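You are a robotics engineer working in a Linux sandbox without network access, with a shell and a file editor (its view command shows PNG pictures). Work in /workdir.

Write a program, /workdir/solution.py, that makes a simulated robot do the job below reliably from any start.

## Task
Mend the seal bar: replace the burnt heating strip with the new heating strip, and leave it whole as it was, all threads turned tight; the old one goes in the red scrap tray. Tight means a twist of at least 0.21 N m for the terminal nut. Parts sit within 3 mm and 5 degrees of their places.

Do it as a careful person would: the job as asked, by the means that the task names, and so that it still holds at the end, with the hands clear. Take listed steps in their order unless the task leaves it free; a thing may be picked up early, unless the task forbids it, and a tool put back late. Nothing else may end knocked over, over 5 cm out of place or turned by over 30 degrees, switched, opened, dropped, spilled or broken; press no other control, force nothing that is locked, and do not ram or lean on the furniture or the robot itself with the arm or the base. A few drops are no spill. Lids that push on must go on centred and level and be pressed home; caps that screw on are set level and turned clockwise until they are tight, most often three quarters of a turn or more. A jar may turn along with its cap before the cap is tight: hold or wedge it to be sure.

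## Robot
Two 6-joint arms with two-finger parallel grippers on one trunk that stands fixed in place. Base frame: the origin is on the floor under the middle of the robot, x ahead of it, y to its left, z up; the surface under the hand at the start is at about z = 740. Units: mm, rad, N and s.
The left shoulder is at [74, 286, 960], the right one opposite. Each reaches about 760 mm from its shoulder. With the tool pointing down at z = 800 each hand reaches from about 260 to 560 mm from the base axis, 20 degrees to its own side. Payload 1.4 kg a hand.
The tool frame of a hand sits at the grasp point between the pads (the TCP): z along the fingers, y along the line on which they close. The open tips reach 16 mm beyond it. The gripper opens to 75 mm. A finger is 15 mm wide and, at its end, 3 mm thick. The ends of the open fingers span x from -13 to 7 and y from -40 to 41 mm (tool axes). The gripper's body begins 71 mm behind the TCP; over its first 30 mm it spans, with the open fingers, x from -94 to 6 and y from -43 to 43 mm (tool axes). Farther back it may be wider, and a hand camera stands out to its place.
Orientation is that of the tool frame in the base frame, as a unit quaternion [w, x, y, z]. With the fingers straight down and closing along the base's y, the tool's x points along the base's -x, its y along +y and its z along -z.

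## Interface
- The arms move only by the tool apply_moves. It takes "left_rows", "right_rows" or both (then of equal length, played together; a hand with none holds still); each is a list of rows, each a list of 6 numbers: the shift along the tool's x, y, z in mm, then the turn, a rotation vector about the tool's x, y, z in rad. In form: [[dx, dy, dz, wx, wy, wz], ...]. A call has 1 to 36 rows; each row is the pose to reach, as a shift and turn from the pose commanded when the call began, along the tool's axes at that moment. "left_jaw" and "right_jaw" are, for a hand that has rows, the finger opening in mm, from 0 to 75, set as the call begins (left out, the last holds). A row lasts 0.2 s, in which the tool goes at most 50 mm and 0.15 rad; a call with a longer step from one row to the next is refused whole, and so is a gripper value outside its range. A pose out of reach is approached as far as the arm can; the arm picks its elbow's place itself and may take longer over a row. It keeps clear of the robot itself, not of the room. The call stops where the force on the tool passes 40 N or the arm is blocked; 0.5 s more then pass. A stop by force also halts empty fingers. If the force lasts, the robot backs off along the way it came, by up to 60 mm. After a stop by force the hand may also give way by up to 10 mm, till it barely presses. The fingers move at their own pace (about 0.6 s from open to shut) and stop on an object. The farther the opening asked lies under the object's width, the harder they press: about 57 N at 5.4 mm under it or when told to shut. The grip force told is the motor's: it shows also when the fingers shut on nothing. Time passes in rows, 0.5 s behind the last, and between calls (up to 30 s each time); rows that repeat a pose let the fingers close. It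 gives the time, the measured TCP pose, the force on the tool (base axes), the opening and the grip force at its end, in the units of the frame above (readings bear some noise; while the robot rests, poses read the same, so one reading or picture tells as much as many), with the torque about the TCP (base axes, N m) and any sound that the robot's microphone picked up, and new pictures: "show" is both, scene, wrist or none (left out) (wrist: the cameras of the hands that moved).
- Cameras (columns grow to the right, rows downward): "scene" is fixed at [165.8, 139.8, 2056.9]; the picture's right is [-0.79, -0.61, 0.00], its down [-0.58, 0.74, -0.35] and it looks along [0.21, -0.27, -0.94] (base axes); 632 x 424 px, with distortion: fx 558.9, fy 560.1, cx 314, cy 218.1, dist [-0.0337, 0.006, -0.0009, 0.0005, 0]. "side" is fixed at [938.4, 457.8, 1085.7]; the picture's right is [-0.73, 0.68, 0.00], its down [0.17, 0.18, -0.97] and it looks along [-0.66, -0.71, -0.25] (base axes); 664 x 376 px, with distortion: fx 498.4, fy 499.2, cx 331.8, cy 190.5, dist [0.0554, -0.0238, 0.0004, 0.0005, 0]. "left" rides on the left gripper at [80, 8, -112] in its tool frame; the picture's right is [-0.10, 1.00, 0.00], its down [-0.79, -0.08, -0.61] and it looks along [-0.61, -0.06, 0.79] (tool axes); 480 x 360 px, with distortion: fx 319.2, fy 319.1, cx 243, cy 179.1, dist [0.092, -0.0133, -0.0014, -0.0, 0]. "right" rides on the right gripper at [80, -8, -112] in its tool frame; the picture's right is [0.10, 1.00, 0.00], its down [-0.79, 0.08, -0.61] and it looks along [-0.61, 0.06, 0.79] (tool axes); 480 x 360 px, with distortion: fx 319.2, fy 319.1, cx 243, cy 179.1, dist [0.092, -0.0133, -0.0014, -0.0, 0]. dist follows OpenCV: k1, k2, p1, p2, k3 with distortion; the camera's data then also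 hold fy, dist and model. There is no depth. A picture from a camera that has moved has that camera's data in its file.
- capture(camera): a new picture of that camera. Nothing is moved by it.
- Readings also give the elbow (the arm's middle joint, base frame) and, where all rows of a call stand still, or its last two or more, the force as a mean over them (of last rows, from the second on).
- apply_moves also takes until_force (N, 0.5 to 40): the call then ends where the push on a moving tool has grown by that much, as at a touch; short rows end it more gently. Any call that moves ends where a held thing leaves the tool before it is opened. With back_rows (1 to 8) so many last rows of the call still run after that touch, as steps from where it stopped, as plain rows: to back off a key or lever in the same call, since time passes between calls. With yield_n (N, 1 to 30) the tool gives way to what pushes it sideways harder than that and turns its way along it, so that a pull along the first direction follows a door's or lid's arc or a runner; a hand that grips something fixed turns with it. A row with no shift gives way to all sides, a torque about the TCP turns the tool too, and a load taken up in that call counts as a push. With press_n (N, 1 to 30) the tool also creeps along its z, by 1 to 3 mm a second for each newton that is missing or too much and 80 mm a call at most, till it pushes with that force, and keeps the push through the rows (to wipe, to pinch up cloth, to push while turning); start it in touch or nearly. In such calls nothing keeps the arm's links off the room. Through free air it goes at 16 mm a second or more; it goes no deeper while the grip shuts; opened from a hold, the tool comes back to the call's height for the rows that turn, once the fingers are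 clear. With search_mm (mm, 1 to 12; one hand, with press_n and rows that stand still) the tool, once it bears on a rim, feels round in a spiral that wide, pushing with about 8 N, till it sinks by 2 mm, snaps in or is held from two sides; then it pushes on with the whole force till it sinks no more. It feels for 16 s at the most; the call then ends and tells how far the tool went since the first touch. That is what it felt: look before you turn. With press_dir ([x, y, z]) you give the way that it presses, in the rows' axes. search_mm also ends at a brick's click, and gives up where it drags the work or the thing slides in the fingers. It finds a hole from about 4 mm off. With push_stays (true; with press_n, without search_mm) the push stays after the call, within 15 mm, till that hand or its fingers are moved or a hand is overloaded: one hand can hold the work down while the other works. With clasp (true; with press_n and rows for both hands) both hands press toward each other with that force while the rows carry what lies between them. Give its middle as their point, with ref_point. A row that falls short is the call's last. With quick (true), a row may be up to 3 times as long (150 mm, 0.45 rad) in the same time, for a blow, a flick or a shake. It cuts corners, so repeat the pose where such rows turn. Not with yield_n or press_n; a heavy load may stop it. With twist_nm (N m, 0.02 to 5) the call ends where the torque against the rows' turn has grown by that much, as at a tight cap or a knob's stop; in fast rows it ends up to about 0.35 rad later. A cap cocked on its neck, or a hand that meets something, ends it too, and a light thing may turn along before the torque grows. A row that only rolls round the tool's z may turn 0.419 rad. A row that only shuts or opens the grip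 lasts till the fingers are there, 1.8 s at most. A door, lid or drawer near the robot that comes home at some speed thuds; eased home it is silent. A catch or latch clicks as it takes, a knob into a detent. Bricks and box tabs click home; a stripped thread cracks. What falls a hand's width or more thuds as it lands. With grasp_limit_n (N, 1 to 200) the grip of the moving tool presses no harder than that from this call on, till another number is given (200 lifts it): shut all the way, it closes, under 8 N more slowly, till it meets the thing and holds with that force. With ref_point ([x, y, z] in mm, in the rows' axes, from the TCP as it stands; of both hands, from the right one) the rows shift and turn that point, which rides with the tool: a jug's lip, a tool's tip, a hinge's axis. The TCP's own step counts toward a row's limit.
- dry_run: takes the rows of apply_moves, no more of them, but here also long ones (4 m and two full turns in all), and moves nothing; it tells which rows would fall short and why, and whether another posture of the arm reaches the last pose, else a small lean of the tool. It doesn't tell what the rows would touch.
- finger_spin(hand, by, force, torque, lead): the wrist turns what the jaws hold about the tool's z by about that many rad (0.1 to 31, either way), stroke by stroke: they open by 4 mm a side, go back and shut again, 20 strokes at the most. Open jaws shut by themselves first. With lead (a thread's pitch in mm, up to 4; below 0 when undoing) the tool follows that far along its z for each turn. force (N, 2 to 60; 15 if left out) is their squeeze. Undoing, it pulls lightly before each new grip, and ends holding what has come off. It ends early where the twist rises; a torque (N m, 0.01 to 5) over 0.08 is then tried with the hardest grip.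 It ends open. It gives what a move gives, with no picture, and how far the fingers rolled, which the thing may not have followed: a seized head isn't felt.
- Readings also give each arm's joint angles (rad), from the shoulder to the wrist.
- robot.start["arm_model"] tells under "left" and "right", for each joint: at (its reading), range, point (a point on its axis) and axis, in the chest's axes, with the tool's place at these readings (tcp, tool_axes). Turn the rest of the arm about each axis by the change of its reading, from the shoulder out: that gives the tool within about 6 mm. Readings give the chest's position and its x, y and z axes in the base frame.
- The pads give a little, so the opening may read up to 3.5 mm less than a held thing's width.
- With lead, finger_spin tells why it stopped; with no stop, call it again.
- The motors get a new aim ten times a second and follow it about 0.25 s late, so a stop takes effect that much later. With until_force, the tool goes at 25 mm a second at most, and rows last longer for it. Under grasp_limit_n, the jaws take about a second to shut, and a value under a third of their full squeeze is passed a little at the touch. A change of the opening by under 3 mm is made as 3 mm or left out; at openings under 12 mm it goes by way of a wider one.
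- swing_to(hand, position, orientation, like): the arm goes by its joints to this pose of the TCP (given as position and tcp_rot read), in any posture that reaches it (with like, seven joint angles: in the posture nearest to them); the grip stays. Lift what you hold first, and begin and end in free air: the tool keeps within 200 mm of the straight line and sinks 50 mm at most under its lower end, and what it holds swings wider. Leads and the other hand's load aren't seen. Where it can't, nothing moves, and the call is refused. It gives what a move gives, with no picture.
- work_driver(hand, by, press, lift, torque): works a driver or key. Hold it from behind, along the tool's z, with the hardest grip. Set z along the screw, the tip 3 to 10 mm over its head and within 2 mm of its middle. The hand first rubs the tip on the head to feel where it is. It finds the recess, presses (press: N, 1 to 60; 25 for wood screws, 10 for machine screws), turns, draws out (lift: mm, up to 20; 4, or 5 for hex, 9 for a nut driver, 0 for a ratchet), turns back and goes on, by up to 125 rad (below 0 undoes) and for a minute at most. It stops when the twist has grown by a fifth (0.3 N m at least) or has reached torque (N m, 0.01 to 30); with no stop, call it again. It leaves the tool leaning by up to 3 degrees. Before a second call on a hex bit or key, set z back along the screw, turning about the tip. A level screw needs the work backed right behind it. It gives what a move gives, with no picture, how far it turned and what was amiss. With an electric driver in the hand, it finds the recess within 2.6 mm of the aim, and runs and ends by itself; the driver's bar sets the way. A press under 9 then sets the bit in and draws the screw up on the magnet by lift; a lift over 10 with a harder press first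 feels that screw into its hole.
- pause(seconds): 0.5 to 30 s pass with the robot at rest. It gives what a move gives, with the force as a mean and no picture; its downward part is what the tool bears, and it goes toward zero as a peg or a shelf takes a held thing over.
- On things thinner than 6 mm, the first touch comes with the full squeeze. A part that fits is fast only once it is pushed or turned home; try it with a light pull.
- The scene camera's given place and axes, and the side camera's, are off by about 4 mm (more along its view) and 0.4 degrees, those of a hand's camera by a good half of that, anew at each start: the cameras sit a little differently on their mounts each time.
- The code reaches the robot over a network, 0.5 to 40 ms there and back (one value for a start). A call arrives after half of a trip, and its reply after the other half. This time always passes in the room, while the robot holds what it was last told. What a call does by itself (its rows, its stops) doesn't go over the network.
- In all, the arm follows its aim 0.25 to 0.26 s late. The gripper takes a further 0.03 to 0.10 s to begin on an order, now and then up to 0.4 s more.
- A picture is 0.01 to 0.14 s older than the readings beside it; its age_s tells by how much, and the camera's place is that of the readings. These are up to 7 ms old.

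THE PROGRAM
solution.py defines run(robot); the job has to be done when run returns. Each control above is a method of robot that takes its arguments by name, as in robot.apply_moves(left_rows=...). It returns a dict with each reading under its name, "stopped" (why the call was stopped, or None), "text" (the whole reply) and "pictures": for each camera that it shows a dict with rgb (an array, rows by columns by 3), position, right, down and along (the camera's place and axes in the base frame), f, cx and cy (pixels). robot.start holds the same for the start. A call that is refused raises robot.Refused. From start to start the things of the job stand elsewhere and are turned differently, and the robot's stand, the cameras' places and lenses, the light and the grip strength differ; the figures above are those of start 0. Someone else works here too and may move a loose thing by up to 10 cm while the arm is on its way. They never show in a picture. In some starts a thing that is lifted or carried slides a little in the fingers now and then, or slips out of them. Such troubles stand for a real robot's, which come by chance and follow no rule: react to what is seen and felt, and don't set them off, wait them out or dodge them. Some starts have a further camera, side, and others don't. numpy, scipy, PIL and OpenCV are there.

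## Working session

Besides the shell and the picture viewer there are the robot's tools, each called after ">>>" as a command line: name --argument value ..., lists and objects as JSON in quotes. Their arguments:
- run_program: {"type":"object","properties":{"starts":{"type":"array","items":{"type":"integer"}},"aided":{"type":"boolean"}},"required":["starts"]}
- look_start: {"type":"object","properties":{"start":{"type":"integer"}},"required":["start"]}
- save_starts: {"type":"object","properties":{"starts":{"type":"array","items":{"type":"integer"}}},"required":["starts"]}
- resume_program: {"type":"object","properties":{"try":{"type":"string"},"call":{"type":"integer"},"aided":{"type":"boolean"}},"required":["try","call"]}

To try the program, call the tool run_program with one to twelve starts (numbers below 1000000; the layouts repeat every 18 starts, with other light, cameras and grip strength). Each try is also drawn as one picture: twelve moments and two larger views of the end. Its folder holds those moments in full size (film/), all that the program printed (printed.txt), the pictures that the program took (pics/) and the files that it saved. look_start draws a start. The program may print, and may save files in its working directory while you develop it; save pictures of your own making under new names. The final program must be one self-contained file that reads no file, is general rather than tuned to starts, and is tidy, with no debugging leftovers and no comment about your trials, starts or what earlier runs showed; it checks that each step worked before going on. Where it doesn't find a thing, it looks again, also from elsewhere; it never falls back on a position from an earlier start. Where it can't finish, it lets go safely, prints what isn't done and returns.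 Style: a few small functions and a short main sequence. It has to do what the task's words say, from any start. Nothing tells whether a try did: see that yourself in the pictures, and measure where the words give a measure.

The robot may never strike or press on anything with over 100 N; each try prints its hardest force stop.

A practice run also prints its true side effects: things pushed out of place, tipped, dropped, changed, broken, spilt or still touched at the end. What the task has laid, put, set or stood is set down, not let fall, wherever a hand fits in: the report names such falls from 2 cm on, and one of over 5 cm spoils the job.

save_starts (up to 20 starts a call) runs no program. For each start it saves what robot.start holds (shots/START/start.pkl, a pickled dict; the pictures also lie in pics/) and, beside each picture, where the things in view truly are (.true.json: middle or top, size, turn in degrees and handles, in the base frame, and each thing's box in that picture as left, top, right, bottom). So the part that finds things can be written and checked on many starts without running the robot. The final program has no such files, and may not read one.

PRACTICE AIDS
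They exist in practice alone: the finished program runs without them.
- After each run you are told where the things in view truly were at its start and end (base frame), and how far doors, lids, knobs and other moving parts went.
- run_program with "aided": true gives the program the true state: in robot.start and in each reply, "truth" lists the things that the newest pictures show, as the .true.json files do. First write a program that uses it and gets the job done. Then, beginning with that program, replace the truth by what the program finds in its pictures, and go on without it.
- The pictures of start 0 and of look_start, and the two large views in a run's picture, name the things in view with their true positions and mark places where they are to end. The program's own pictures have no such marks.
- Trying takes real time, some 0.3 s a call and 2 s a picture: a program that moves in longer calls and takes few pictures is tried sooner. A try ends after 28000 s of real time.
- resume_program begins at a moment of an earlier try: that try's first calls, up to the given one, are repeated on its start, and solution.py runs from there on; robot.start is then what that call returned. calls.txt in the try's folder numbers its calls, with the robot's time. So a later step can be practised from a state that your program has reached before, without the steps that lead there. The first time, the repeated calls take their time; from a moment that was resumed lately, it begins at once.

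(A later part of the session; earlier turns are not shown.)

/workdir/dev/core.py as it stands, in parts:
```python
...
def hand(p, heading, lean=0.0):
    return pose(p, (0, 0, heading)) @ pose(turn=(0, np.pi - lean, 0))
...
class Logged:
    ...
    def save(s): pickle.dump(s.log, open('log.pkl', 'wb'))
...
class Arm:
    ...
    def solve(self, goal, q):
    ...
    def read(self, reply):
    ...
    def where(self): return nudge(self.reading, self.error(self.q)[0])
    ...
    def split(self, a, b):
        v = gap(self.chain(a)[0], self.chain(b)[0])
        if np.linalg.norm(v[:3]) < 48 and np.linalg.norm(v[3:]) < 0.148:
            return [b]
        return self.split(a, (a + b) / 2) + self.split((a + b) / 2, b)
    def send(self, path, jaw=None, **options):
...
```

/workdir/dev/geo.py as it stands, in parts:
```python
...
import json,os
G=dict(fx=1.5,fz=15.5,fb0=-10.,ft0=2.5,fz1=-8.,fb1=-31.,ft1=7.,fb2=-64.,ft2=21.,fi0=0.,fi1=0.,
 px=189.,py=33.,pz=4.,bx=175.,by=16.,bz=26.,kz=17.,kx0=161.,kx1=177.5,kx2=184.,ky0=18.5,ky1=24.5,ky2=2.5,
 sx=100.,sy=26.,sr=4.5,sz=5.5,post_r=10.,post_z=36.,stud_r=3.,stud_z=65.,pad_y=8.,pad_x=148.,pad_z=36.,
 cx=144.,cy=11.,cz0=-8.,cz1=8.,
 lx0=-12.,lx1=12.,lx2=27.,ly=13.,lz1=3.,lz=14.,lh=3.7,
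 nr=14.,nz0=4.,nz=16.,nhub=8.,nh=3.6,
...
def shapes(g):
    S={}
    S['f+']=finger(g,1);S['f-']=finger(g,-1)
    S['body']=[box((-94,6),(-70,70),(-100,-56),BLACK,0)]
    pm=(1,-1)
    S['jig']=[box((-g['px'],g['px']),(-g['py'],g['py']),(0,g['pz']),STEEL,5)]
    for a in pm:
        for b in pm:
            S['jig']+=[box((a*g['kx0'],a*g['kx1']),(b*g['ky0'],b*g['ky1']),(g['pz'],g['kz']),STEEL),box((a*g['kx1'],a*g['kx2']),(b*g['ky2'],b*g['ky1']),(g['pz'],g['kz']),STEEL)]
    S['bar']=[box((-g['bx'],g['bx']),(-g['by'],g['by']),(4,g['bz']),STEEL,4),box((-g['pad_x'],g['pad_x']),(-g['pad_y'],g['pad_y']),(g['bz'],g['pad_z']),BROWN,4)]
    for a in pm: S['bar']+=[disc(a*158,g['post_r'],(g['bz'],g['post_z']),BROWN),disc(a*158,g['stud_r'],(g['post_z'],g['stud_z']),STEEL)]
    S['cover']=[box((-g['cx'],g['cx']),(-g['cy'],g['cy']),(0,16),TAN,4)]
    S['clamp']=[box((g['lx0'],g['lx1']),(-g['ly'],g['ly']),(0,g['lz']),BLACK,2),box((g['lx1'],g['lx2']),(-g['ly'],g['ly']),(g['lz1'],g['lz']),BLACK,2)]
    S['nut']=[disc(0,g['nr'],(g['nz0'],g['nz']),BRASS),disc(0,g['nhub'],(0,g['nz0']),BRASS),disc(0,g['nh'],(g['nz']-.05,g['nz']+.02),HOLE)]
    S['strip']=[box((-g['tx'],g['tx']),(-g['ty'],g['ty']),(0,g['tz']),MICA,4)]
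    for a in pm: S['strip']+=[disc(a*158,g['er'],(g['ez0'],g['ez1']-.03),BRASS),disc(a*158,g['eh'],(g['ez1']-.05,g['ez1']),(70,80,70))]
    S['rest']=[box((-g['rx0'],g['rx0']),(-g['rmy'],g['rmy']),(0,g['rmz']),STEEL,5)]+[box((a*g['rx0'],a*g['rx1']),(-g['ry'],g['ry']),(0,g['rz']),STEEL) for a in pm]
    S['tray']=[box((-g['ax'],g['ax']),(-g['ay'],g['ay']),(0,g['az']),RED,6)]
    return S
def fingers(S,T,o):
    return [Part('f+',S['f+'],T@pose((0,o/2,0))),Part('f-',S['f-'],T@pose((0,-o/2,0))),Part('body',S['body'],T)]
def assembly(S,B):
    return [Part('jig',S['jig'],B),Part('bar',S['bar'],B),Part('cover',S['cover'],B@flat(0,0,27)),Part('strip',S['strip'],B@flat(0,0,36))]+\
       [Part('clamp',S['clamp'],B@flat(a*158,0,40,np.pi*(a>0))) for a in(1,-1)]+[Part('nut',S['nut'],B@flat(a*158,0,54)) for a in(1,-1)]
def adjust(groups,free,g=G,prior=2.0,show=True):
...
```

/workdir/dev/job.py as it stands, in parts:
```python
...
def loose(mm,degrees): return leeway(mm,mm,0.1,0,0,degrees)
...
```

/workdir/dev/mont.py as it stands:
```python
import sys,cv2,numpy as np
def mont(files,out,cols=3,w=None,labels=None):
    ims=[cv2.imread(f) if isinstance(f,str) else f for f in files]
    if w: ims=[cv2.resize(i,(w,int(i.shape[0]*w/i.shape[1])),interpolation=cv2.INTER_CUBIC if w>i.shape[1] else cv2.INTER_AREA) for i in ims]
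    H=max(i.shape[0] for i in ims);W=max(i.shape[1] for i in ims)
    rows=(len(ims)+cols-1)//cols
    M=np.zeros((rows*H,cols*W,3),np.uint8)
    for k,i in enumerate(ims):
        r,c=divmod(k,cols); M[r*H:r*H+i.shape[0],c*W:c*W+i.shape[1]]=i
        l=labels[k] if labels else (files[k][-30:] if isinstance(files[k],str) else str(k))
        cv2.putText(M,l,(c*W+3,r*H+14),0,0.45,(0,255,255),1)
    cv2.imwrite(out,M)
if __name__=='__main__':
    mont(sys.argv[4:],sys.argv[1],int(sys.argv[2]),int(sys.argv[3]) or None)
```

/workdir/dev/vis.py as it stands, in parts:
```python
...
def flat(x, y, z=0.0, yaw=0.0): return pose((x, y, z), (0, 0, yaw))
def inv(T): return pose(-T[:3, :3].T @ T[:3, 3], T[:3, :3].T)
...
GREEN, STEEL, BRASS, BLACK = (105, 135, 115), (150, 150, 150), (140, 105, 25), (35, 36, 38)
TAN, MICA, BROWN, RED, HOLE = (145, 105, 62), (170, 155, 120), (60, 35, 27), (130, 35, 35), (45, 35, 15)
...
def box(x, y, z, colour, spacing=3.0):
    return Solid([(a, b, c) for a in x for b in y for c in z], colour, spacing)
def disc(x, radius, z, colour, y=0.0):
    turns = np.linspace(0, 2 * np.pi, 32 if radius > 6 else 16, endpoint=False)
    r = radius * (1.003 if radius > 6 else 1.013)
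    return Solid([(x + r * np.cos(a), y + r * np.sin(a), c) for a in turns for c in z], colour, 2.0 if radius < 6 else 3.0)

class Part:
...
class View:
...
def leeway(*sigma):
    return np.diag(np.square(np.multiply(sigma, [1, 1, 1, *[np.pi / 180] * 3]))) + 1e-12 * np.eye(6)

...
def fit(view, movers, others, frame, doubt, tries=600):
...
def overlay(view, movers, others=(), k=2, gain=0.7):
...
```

View /workdir/view/m1.png

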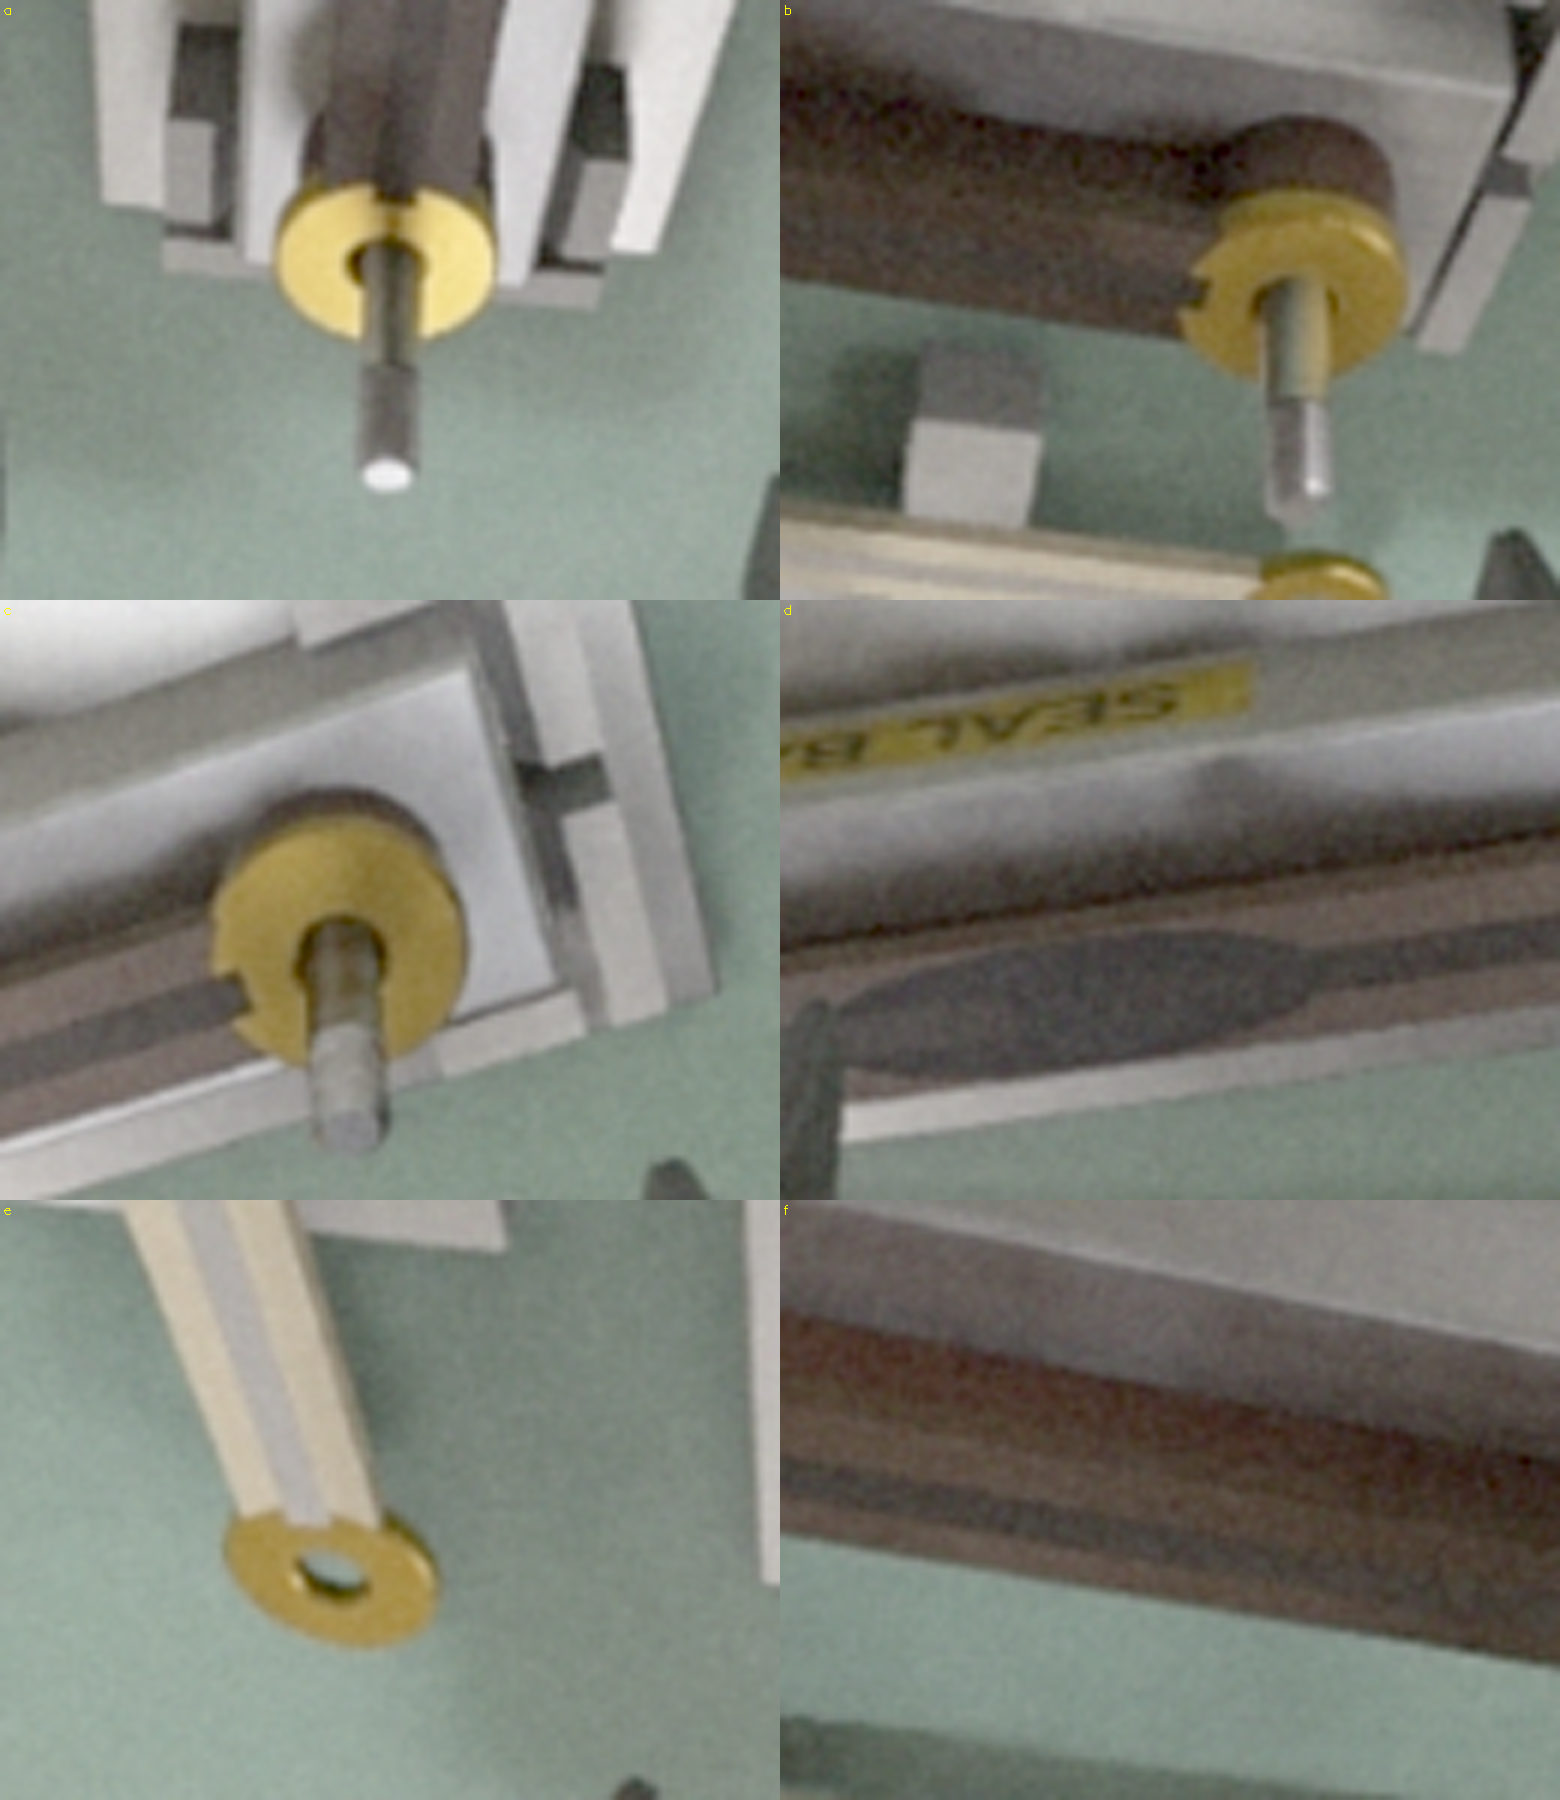

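```bash
cd /workdir && python - <<'E'
s=open('dev/geo.py').read()
s=s.replace("disc(a*158,g['post_r'],(g['bz'],g['post_z']),BROWN),","disc(a*158,g['post_r'],(g['bz'],g['post_z']),BROWN),disc(a*158,g['wr'],(g['post_z'],36),BRASS),").replace("disc(a*158,g['stud_r'],(g['post_z'],","disc(a*158,g['stud_r'],(36,")
s=s.replace("G=dict(fx","G=dict(wr=10.,fx")
s=s.replace("    S['rest']=","    S['burnt']=[box((-g['tx'],g['tx']),(-g['ty'],g['ty']),(0,g['tz']),(72,52,42),4)]+S['strip'][1:]\n    S['rest']=")
s=s.replace("Part('strip',S['strip'],B@flat(0,0,36))","Part('burnt',S['burnt'],B@flat(0,0,36))")
open('dev/geo.py','w').write(s)
E
cat > dev/t15.py <<'E'
import sys;sys.path.insert(0,'/workdir/dev')
from job import *
import geo
from mont import mont
G.update(post_z=34.,ez0=0.,ez1=4.,eh=4.,pad_y=6.,tx=148.)
L=pickle.load(open('/workdir/runs/013_start4/log.pkl','rb'))
J,=pickle.load(open('/workdir/runs/013_start4/ck_144.pkl','rb'));A=J.arms[1]
B=J.B;views=[]
for i,l in enumerate(L):
    if l['call']=='apply_moves' and 'right_rows' in l['kw']: A.read(l['r'])
    if l['call']=='capture' and l['n']>144: views.append((View(l['r']['pictures']['right'],A.where()@A.mount),A.opening))
free='pad_y ty ez0 ez1 eh er wr post_z post_r stud_r stud_z tx by bx px py kx0 kx1 kx2 ky0 ky1 ky2 kz'.split()
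for it in range(4):
    S=shapes(G);groups=[];ims=[]
    for v,o in views:
        body=fingers(S,v.place@inv(A.mount),o)
        jig=Part('jig',S['jig'],B);Bb=B@flat(0.1,1.0);bar=Part('bar',S['bar'],Bb);old=Part('burnt',S['burnt'],Bb@flat(0,0,36));new=Part('strip',S['strip'],J.new.place)
        m,sh,_=fit(v,[jig,bar,old],body,v.place@inv(A.mount),leeway(2,2,2,.6,.6,.6),600 if it==0 else 0)
        v.place=inv(m)@v.place;body=fingers(S,v.place@inv(A.mount),o)
        groups.append((v,[jig,bar,old],body,B,(5,5,5,2,2,2),np.zeros(6)))
        m,s2,_=fit(v,[new],[jig,bar,old]+body,new.place,loose(2,1),600);new.place=m@new.place
        groups.append((v,[new],[jig,bar,old]+body,new.place,(3,3,.3,.1,.1,2),np.zeros(6)))
        print(round(sh,2),round(s2,2),end=' | ')
        ims.append(overlay(v,[jig,bar,old,new],body,5,.55))
    adjust(groups,free)
mont([ims[1][200:800,300:1700],ims[2][200:800,400:1800],ims[3][100:700,400:1800]],'/workdir/view/m1.png',1,labels='abc')
E
python dev/t15.py
```

```text
Traceback (most recent call last):
  File "/workdir/dev/t15.py", line 2, in <module>
    from job import *
  File "/workdir/dev/job.py", line 1, in <module>
    from core import *
  File "/workdir/dev/core.py", line 4, in <module>
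    S = shapes(G)
  File "/workdir/dev/geo.py", line 27, in shapes
    for a in pm: S['bar']+=[disc(a*158,g['post_r'],(g['bz'],g['post_z']),BROWN),disc(a*158,g['wr'],(g['post_z'],36),BRASS),disc(a*158,g['stud_r'],(36,g['stud_z']),STEEL)]
                                                                                ~~~~^^^^^^^^^^^^^^^^^^^^^^^^^^^^^^^^^^^^^^
  File "/workdir/dev/vis.py", line 41, in disc
    return Solid([(x + r * np.cos(a), y + r * np.sin(a), c) for a in turns for c in z], colour, 2.0 if radius < 6 else 3.0)
  File "/workdir/dev/vis.py", line 23, in __init__
    hull = ConvexHull(corners)
  File "scipy/spatial/_qhull.pyx", line 2492, in scipy.spatial._qhull.ConvexHull.__init__
  File "scipy/spatial/_qhull.pyx", line 356, in scipy.spatial._qhull._Qhull.__init__
scipy.spatial._qhull.QhullError: QH6154 Qhull precision error: Initial simplex is flat (facet 1 is coplanar with the interior point)

While executing:  | qhull i Qt
Options selected for Qhull 2020.2.r 2020/08/31:
  run-id 127520097  incidence  Qtriangulate  _pre-merge  _zero-centrum
  _max-width 20  Error-roundoff 1.8e-13  _one-merge 1.3e-12
  _near-inside 6.3e-12  Visible-distance 3.6e-13  U-max-coplanar 3.6e-13
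  Width-outside 7.3e-13  _wide-facet 2.2e-12  _maxoutside 1.5e-12

The input to qhull appears to be less than 3 dimensional, or a
computation has overflowed.

Qhull could not construct a clearly convex simplex from points:
- p16(v4): 1.6e+02    10    36
- p48(v3): 1.6e+02   -10    36
- p0(v2): 1.7e+02     0    36
- p32(v1): 1.5e+02 1.2e-15    36

The center point is coplanar with a facet, or a vertex is coplanar
with a neighboring facet.  The maximum round off error for
computing distances is 1.8e-13.  The center point, facets and distances
to the center point are as follows:

center point      158 3.071e-16       36

facet p48 p0 p32 distance=    0
facet p16 p0 p32 distance=    0
facet p16 p48 p32 distance=    0
facet p16 p48 p0 distance=    0

These points either have a maximum or minimum x-coordinate, or
they maximize the determinant for k coordinates.  Trial points
are first selected from points that maximize a coordinate.

The min and max coordinates for each dimension are:
  0:       148       168  difference= 20.06
  1:    -10.03     10.03  difference= 20.06
  2:        36        36  difference=    0

If the input should be full dimensional, you have several options that
may determine an initial simplex:
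  - use 'QJ'  to joggle the input and make it full dimensional
  - use 'QbB' to scale the points to the unit cube
  - use 'QR0' to randomly rotate the input for different maximum points
  - use 'Qs'  to search all points for the initial simplex
  - use 'En'  to specify a maximum roundoff error less than 1.8e-13.
  - trace execution with 'T3' to see the determinant for each point.

If the input is lower dimensional:
  - use 'QJ' to joggle the input and make it full dimensional
  - use 'Qbk:0Bk:0' to delete coordinate k from the input.  You should
    pick the coordinate with the least range.  The hull will have the
    correct topology.
  - determine the flat containing the points, rotate the points
    into a coordinate plane, and delete the other coordinates.
  - add one or more points to make the input full dimensional.
```

View /workdir/view/m1.png

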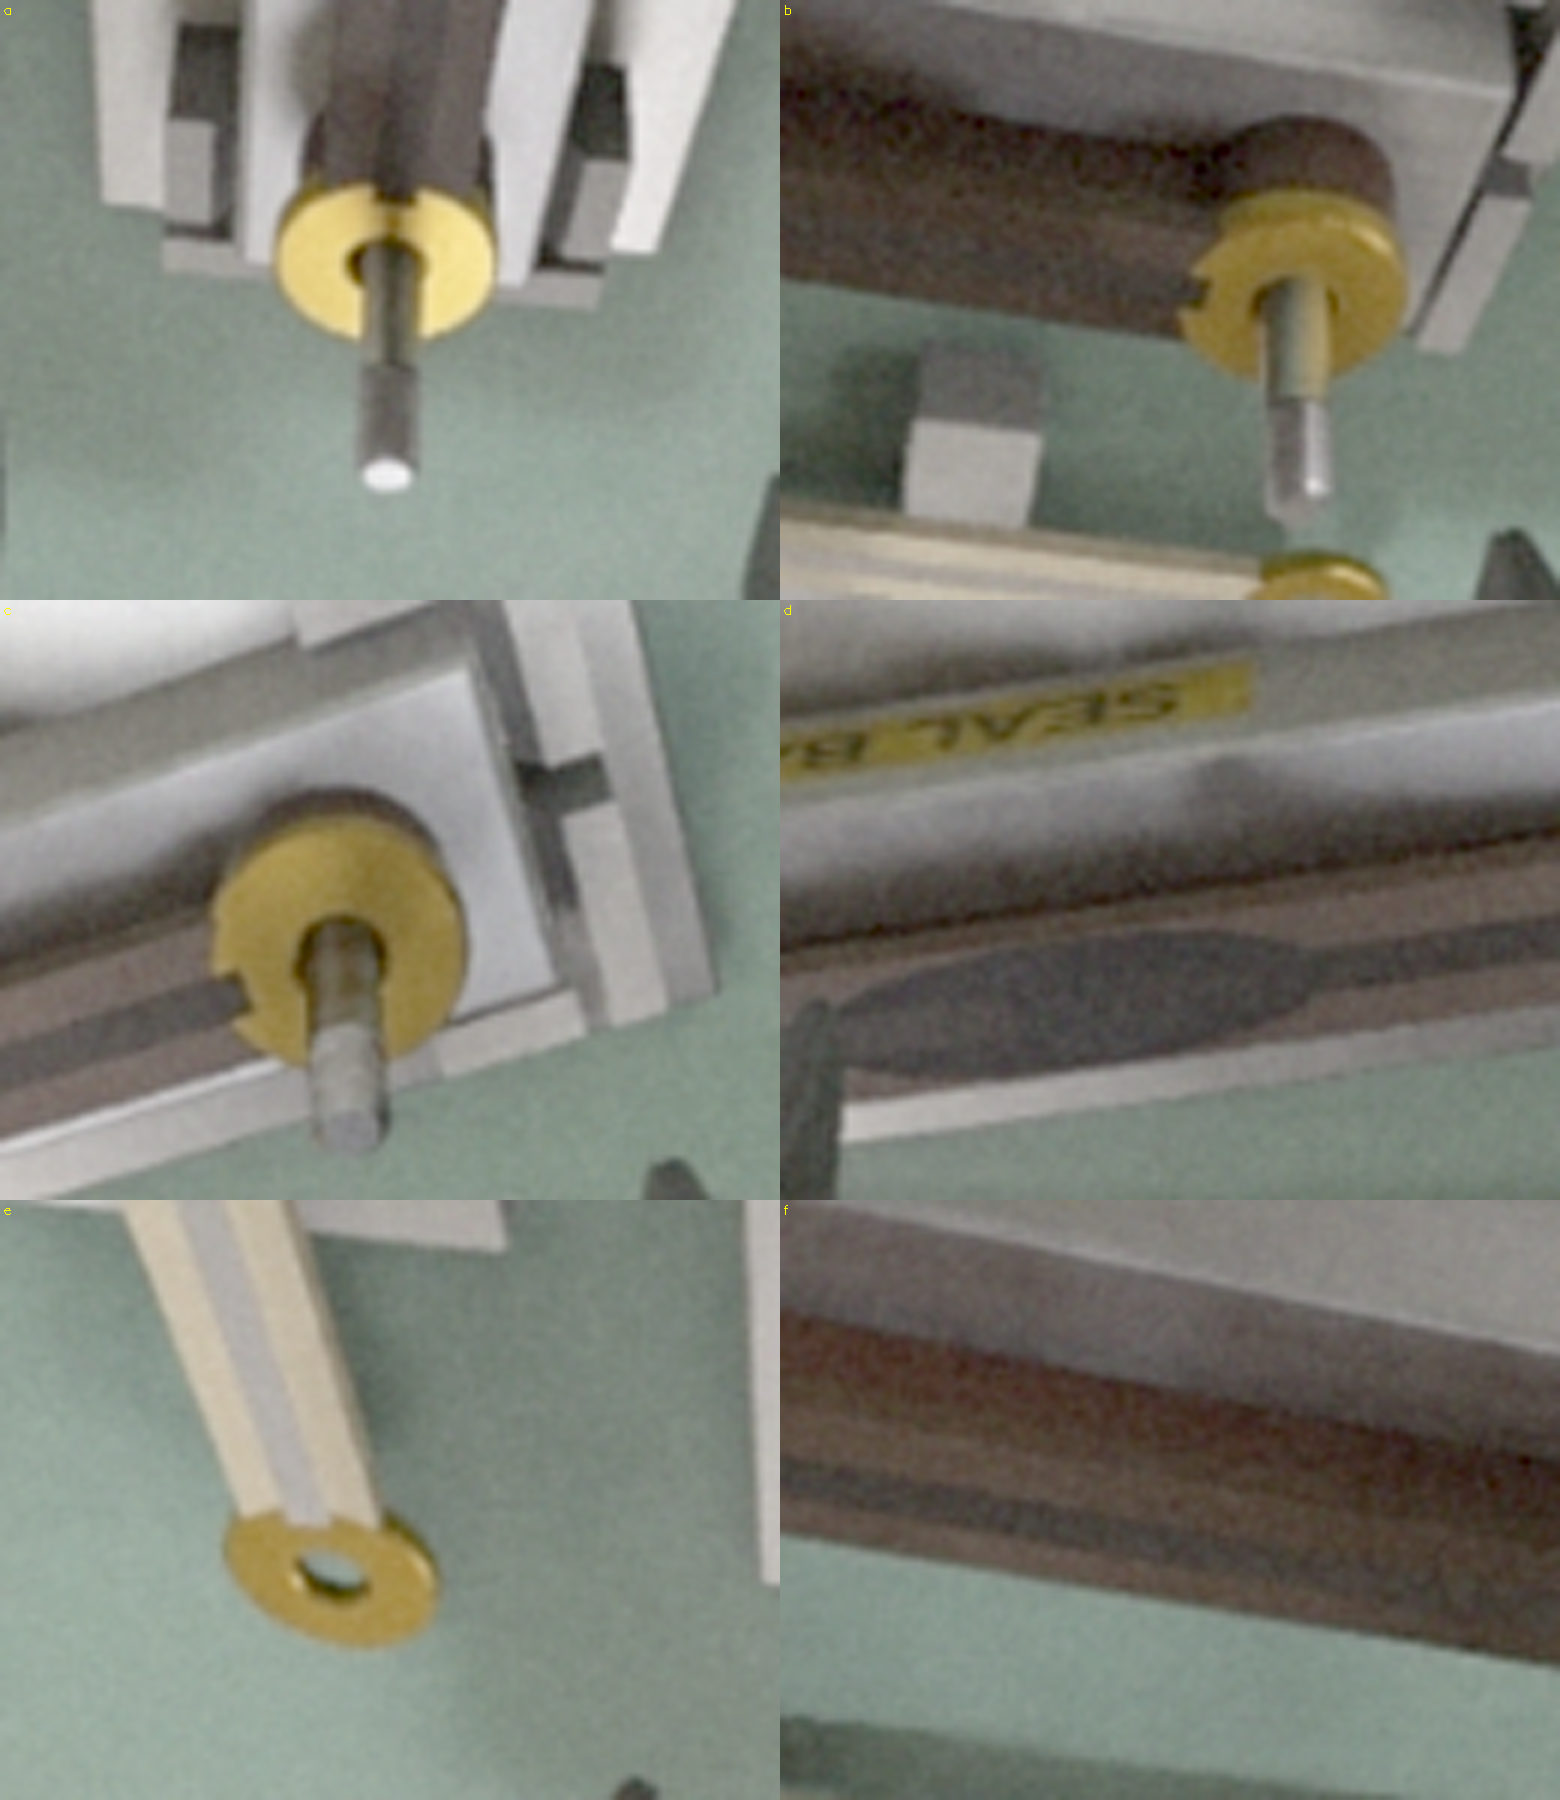

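```bash
cd /workdir && python - <<'E'
import json
g=json.load(open('dev/geo.json'));g.update(post_z=34.,ez0=0.,ez1=4.,eh=4.,pad_y=6.,tx=148.);json.dump(g,open('dev/geo.json','w'))
E
python dev/t15.py 2>&1 | tail -12
```

```text
0.84 0.97 | 0.69 0.65 | 0.7 0.74 | 0.65 0.0 | 0.74 0.0 | mad 0.37 pad_y=6.0(0.1) ty=7.0(0.0) ez0=0.4(0.3) ez1=3.8(0.2) eh=3.5(0.2) er=11.0(0.1) wr=10.0(0.5) post_z=34.8(0.5) post_r=10.0(0.2) stud_r=2.9(0.1) stud_z=64.7(0.4) tx=148.4(0.2) by=15.8(0.1) bx=174.9(0.3) px=189.9(0.3) py=33.6(0.2) kx0=161.6(0.3) kx1=178.9(0.3) kx2=184.2(0.3) ky0=19.5(0.2) ky1=25.2(0.2) ky2=2.5(0.4) kz=18.7(0.2)
0.85 0.96 | 0.68 0.72 | 0.69 0.77 | 0.66 0.0 | 0.74 0.0 | mad 0.32 pad_y=6.0(0.1) ty=7.0(0.0) ez0=0.6(0.3) ez1=3.6(0.2) eh=3.1(0.2) er=11.0(0.1) wr=10.1(0.5) post_z=35.0(0.4) post_r=10.0(0.2) stud_r=2.8(0.1) stud_z=64.6(0.4) tx=148.5(0.2) by=15.7(0.1) bx=174.9(0.3) px=190.0(0.3) py=33.6(0.2) kx0=161.6(0.3) kx1=179.0(0.3) kx2=184.2(0.3) ky0=19.6(0.2) ky1=25.2(0.2) ky2=2.5(0.4) kz=18.7(0.2)
0.86 0.96 | 0.68 0.73 | 0.68 0.77 | 0.67 0.0 | 0.75 0.0 | mad 0.31 pad_y=6.0(0.1) ty=7.0(0.0) ez0=0.7(0.3) ez1=3.5(0.2) eh=2.9(0.2) er=11.0(0.1) wr=10.0(0.5) post_z=35.1(0.4) post_r=10.0(0.2) stud_r=2.8(0.1) stud_z=64.5(0.4) tx=148.6(0.2) by=15.7(0.1) bx=174.8(0.3) px=190.0(0.3) py=33.6(0.2) kx0=161.6(0.3) kx1=179.0(0.3) kx2=184.2(0.3) ky0=19.7(0.2) ky1=25.2(0.2) ky2=2.5(0.4) kz=18.8(0.2)
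0.86 0.96 | 0.69 0.75 | 0.68 0.77 | 0.68 0.0 | 0.74 0.0 | mad 0.32 pad_y=6.0(0.1) ty=7.0(0.0) ez0=0.7(0.3) ez1=3.4(0.2) eh=2.8(0.2) er=11.0(0.1) wr=10.0(0.5) post_z=35.0(0.4) post_r=10.0(0.2) stud_r=2.8(0.1) stud_z=64.4(0.4) tx=148.7(0.2) by=15.7(0.1) bx=174.8(0.3) px=190.0(0.3) py=33.5(0.2) kx0=161.6(0.3) kx1=179.0(0.3) kx2=184.2(0.3) ky0=19.7(0.2) ky1=25.2(0.2) ky2=2.5(0.4) kz=18.9(0.2)
```

```bash
cd /workdir && cat > solution.py <<'E'
import sys,os,time
sys.path.insert(0,'/workdir/dev')
from job import *
def run(robot):
    robot=Logged(robot)
    try:
        arms=[Arm(robot,'left'),Arm(robot,'right')]
        for A,s in zip(arms,(1,-1)):
            T=flat(*A.points[0,:2],0,1.45*s)@hand((220,0,990),0)
            A.send([A.solve(T,np.array([1.45*s,0,2,1,1.57,0]))[0]],jaw=45)
        robot.capture(camera='scene')
    finally:
        robot.save()
E
python - <<'E'
import pickle,numpy as np
np.set_printoptions(suppress=True,precision=2,linewidth=200)
for s in range(18):
    r=pickle.load(open(f'/workdir/shots/{s}/start.pkl','rb'));p=r['pictures']['scene']
    print(s,np.array(p['position']).round(),np.array(p['along']),round(p['f']),p['rgb'].shape,np.array(r['left_position']).round(),np.array(r['right_position']).round())
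m=r['arm_model']['right']
for k in ('range','point','axis'): print(k,np.array(m[k]).tolist())
print(m['tcp'],m['at'])
E
```

```text
0 [ 166.  140. 2057.] [ 0.21 -0.27 -0.94] 559 (424, 632, 3) [270.  47. 968.] [ 309. -244. 1001.]
1 [ 442.  216. 1702.] [-0.09 -0.31 -0.95] 523 (424, 632, 3) [265.  64. 992.] [ 290. -164. 1018.]
2 [ 323.  344. 1722.] [ 0.1  -0.43 -0.9 ] 559 (424, 632, 3) [293. 413. 965.] [ 284. -174.  992.]
3 [ 288.   22. 1708.] [ 0.09 -0.18 -0.98] 429 (424, 632, 3) [274.  18. 968.] [ 295. -258.  967.]
4 [ 323.  170. 1797.] [-0.01 -0.26 -0.96] 559 (424, 632, 3) [294. 406. 964.] [ 302. -252.  967.]
5 [ 488.  -75. 1740.] [-0.21  0.23 -0.95] 509 (424, 632, 3) [ 279.  280. 1009.] [272.  -0. 968.]
6 [ 134. -202. 1765.] [ 0.4   0.14 -0.91] 559 (424, 632, 3) [318. 100. 968.] [ 232. -495. 1000.]
7 [  72.   68. 1672.] [ 0.32 -0.18 -0.93] 482 (424, 632, 3) [260.  82. 996.] [ 348. -234.  992.]
8 [ 297.  222. 1694.] [ 0.15 -0.23 -0.96] 430 (424, 632, 3) [300. 147. 967.] [ 297. -152.  967.]
9 [ 240.   66. 1739.] [ 0.15 -0.14 -0.98] 412 (424, 632, 3) [271.  37. 992.] [ 310. -297. 1004.]
10 [ 688.  223. 2040.] [-0.22 -0.25 -0.94] 559 (424, 632, 3) [310. 122. 968.] [ 314. -112.  968.]
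11 [ 181.   57. 1717.] [ 0.2  -0.07 -0.98] 419 (424, 632, 3) [ 263.   69. 1012.] [ 308. -126.  967.]
12 [ 354.   68. 1740.] [ 0.13 -0.12 -0.98] 459 (424, 632, 3) [302. 144. 967.] [ 303. -137.  968.]
13 [  20. -124. 2059.] [ 0.26 -0.07 -0.96] 559 (424, 632, 3) [267.  56. 968.] [ 303. -252. 1022.]
14 [ 181.  -47. 1723.] [ 0.21 -0.06 -0.98] 447 (424, 632, 3) [321.  96. 968.] [ 304. -137.  967.]
15 [ 688.   25. 1743.] [-0.21 -0.12 -0.97] 559 (424, 632, 3) [270.  48. 968.] [ 330. -215.  967.]
16 [ 416.   33. 1760.] [-0.07 -0.25 -0.97] 462 (424, 632, 3) [273.  11. 968.] [ 297. -261.  968.]
17 [ 413.  292. 1737.] [-0.05 -0.39 -0.92] 559 (424, 632, 3) [294. 412. 965.] [ 320. -230.  967.]
range [[-2.58309, 3.01942], [-1.53589, 2.05949], [0.0, 0.0], [0.03491, 3.05433], [-1.53589, 1.53589], [0.03491, 3.10669], [-2.05949, 2.05949]]
point [[60.0, -300.0, -40.9], [79.5, -295.5, 0.0], [79.5, -295.5, 0.0], [119.0, -286.5, 260.9], [364.5, -230.5, 247.1], [402.8, -221.8, 173.0], [364.2, -230.4, 137.8]]
axis [[0.0, 0.0, 1.0], [-0.2225, 0.9749, 0.0], [0.0, 0.0, 0.0], [-0.2225, 0.9749, 0.0], [-0.2225, 0.9749, 0.0], [-0.9749, -0.2225, 0.003], [-0.004, 0.0042, -1.0]]
[319.6, -229.8, 7.0] [0.22427, 0.15394, 0.0, 1.71164, 1.27915, 1.56573, 0.22585]
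```

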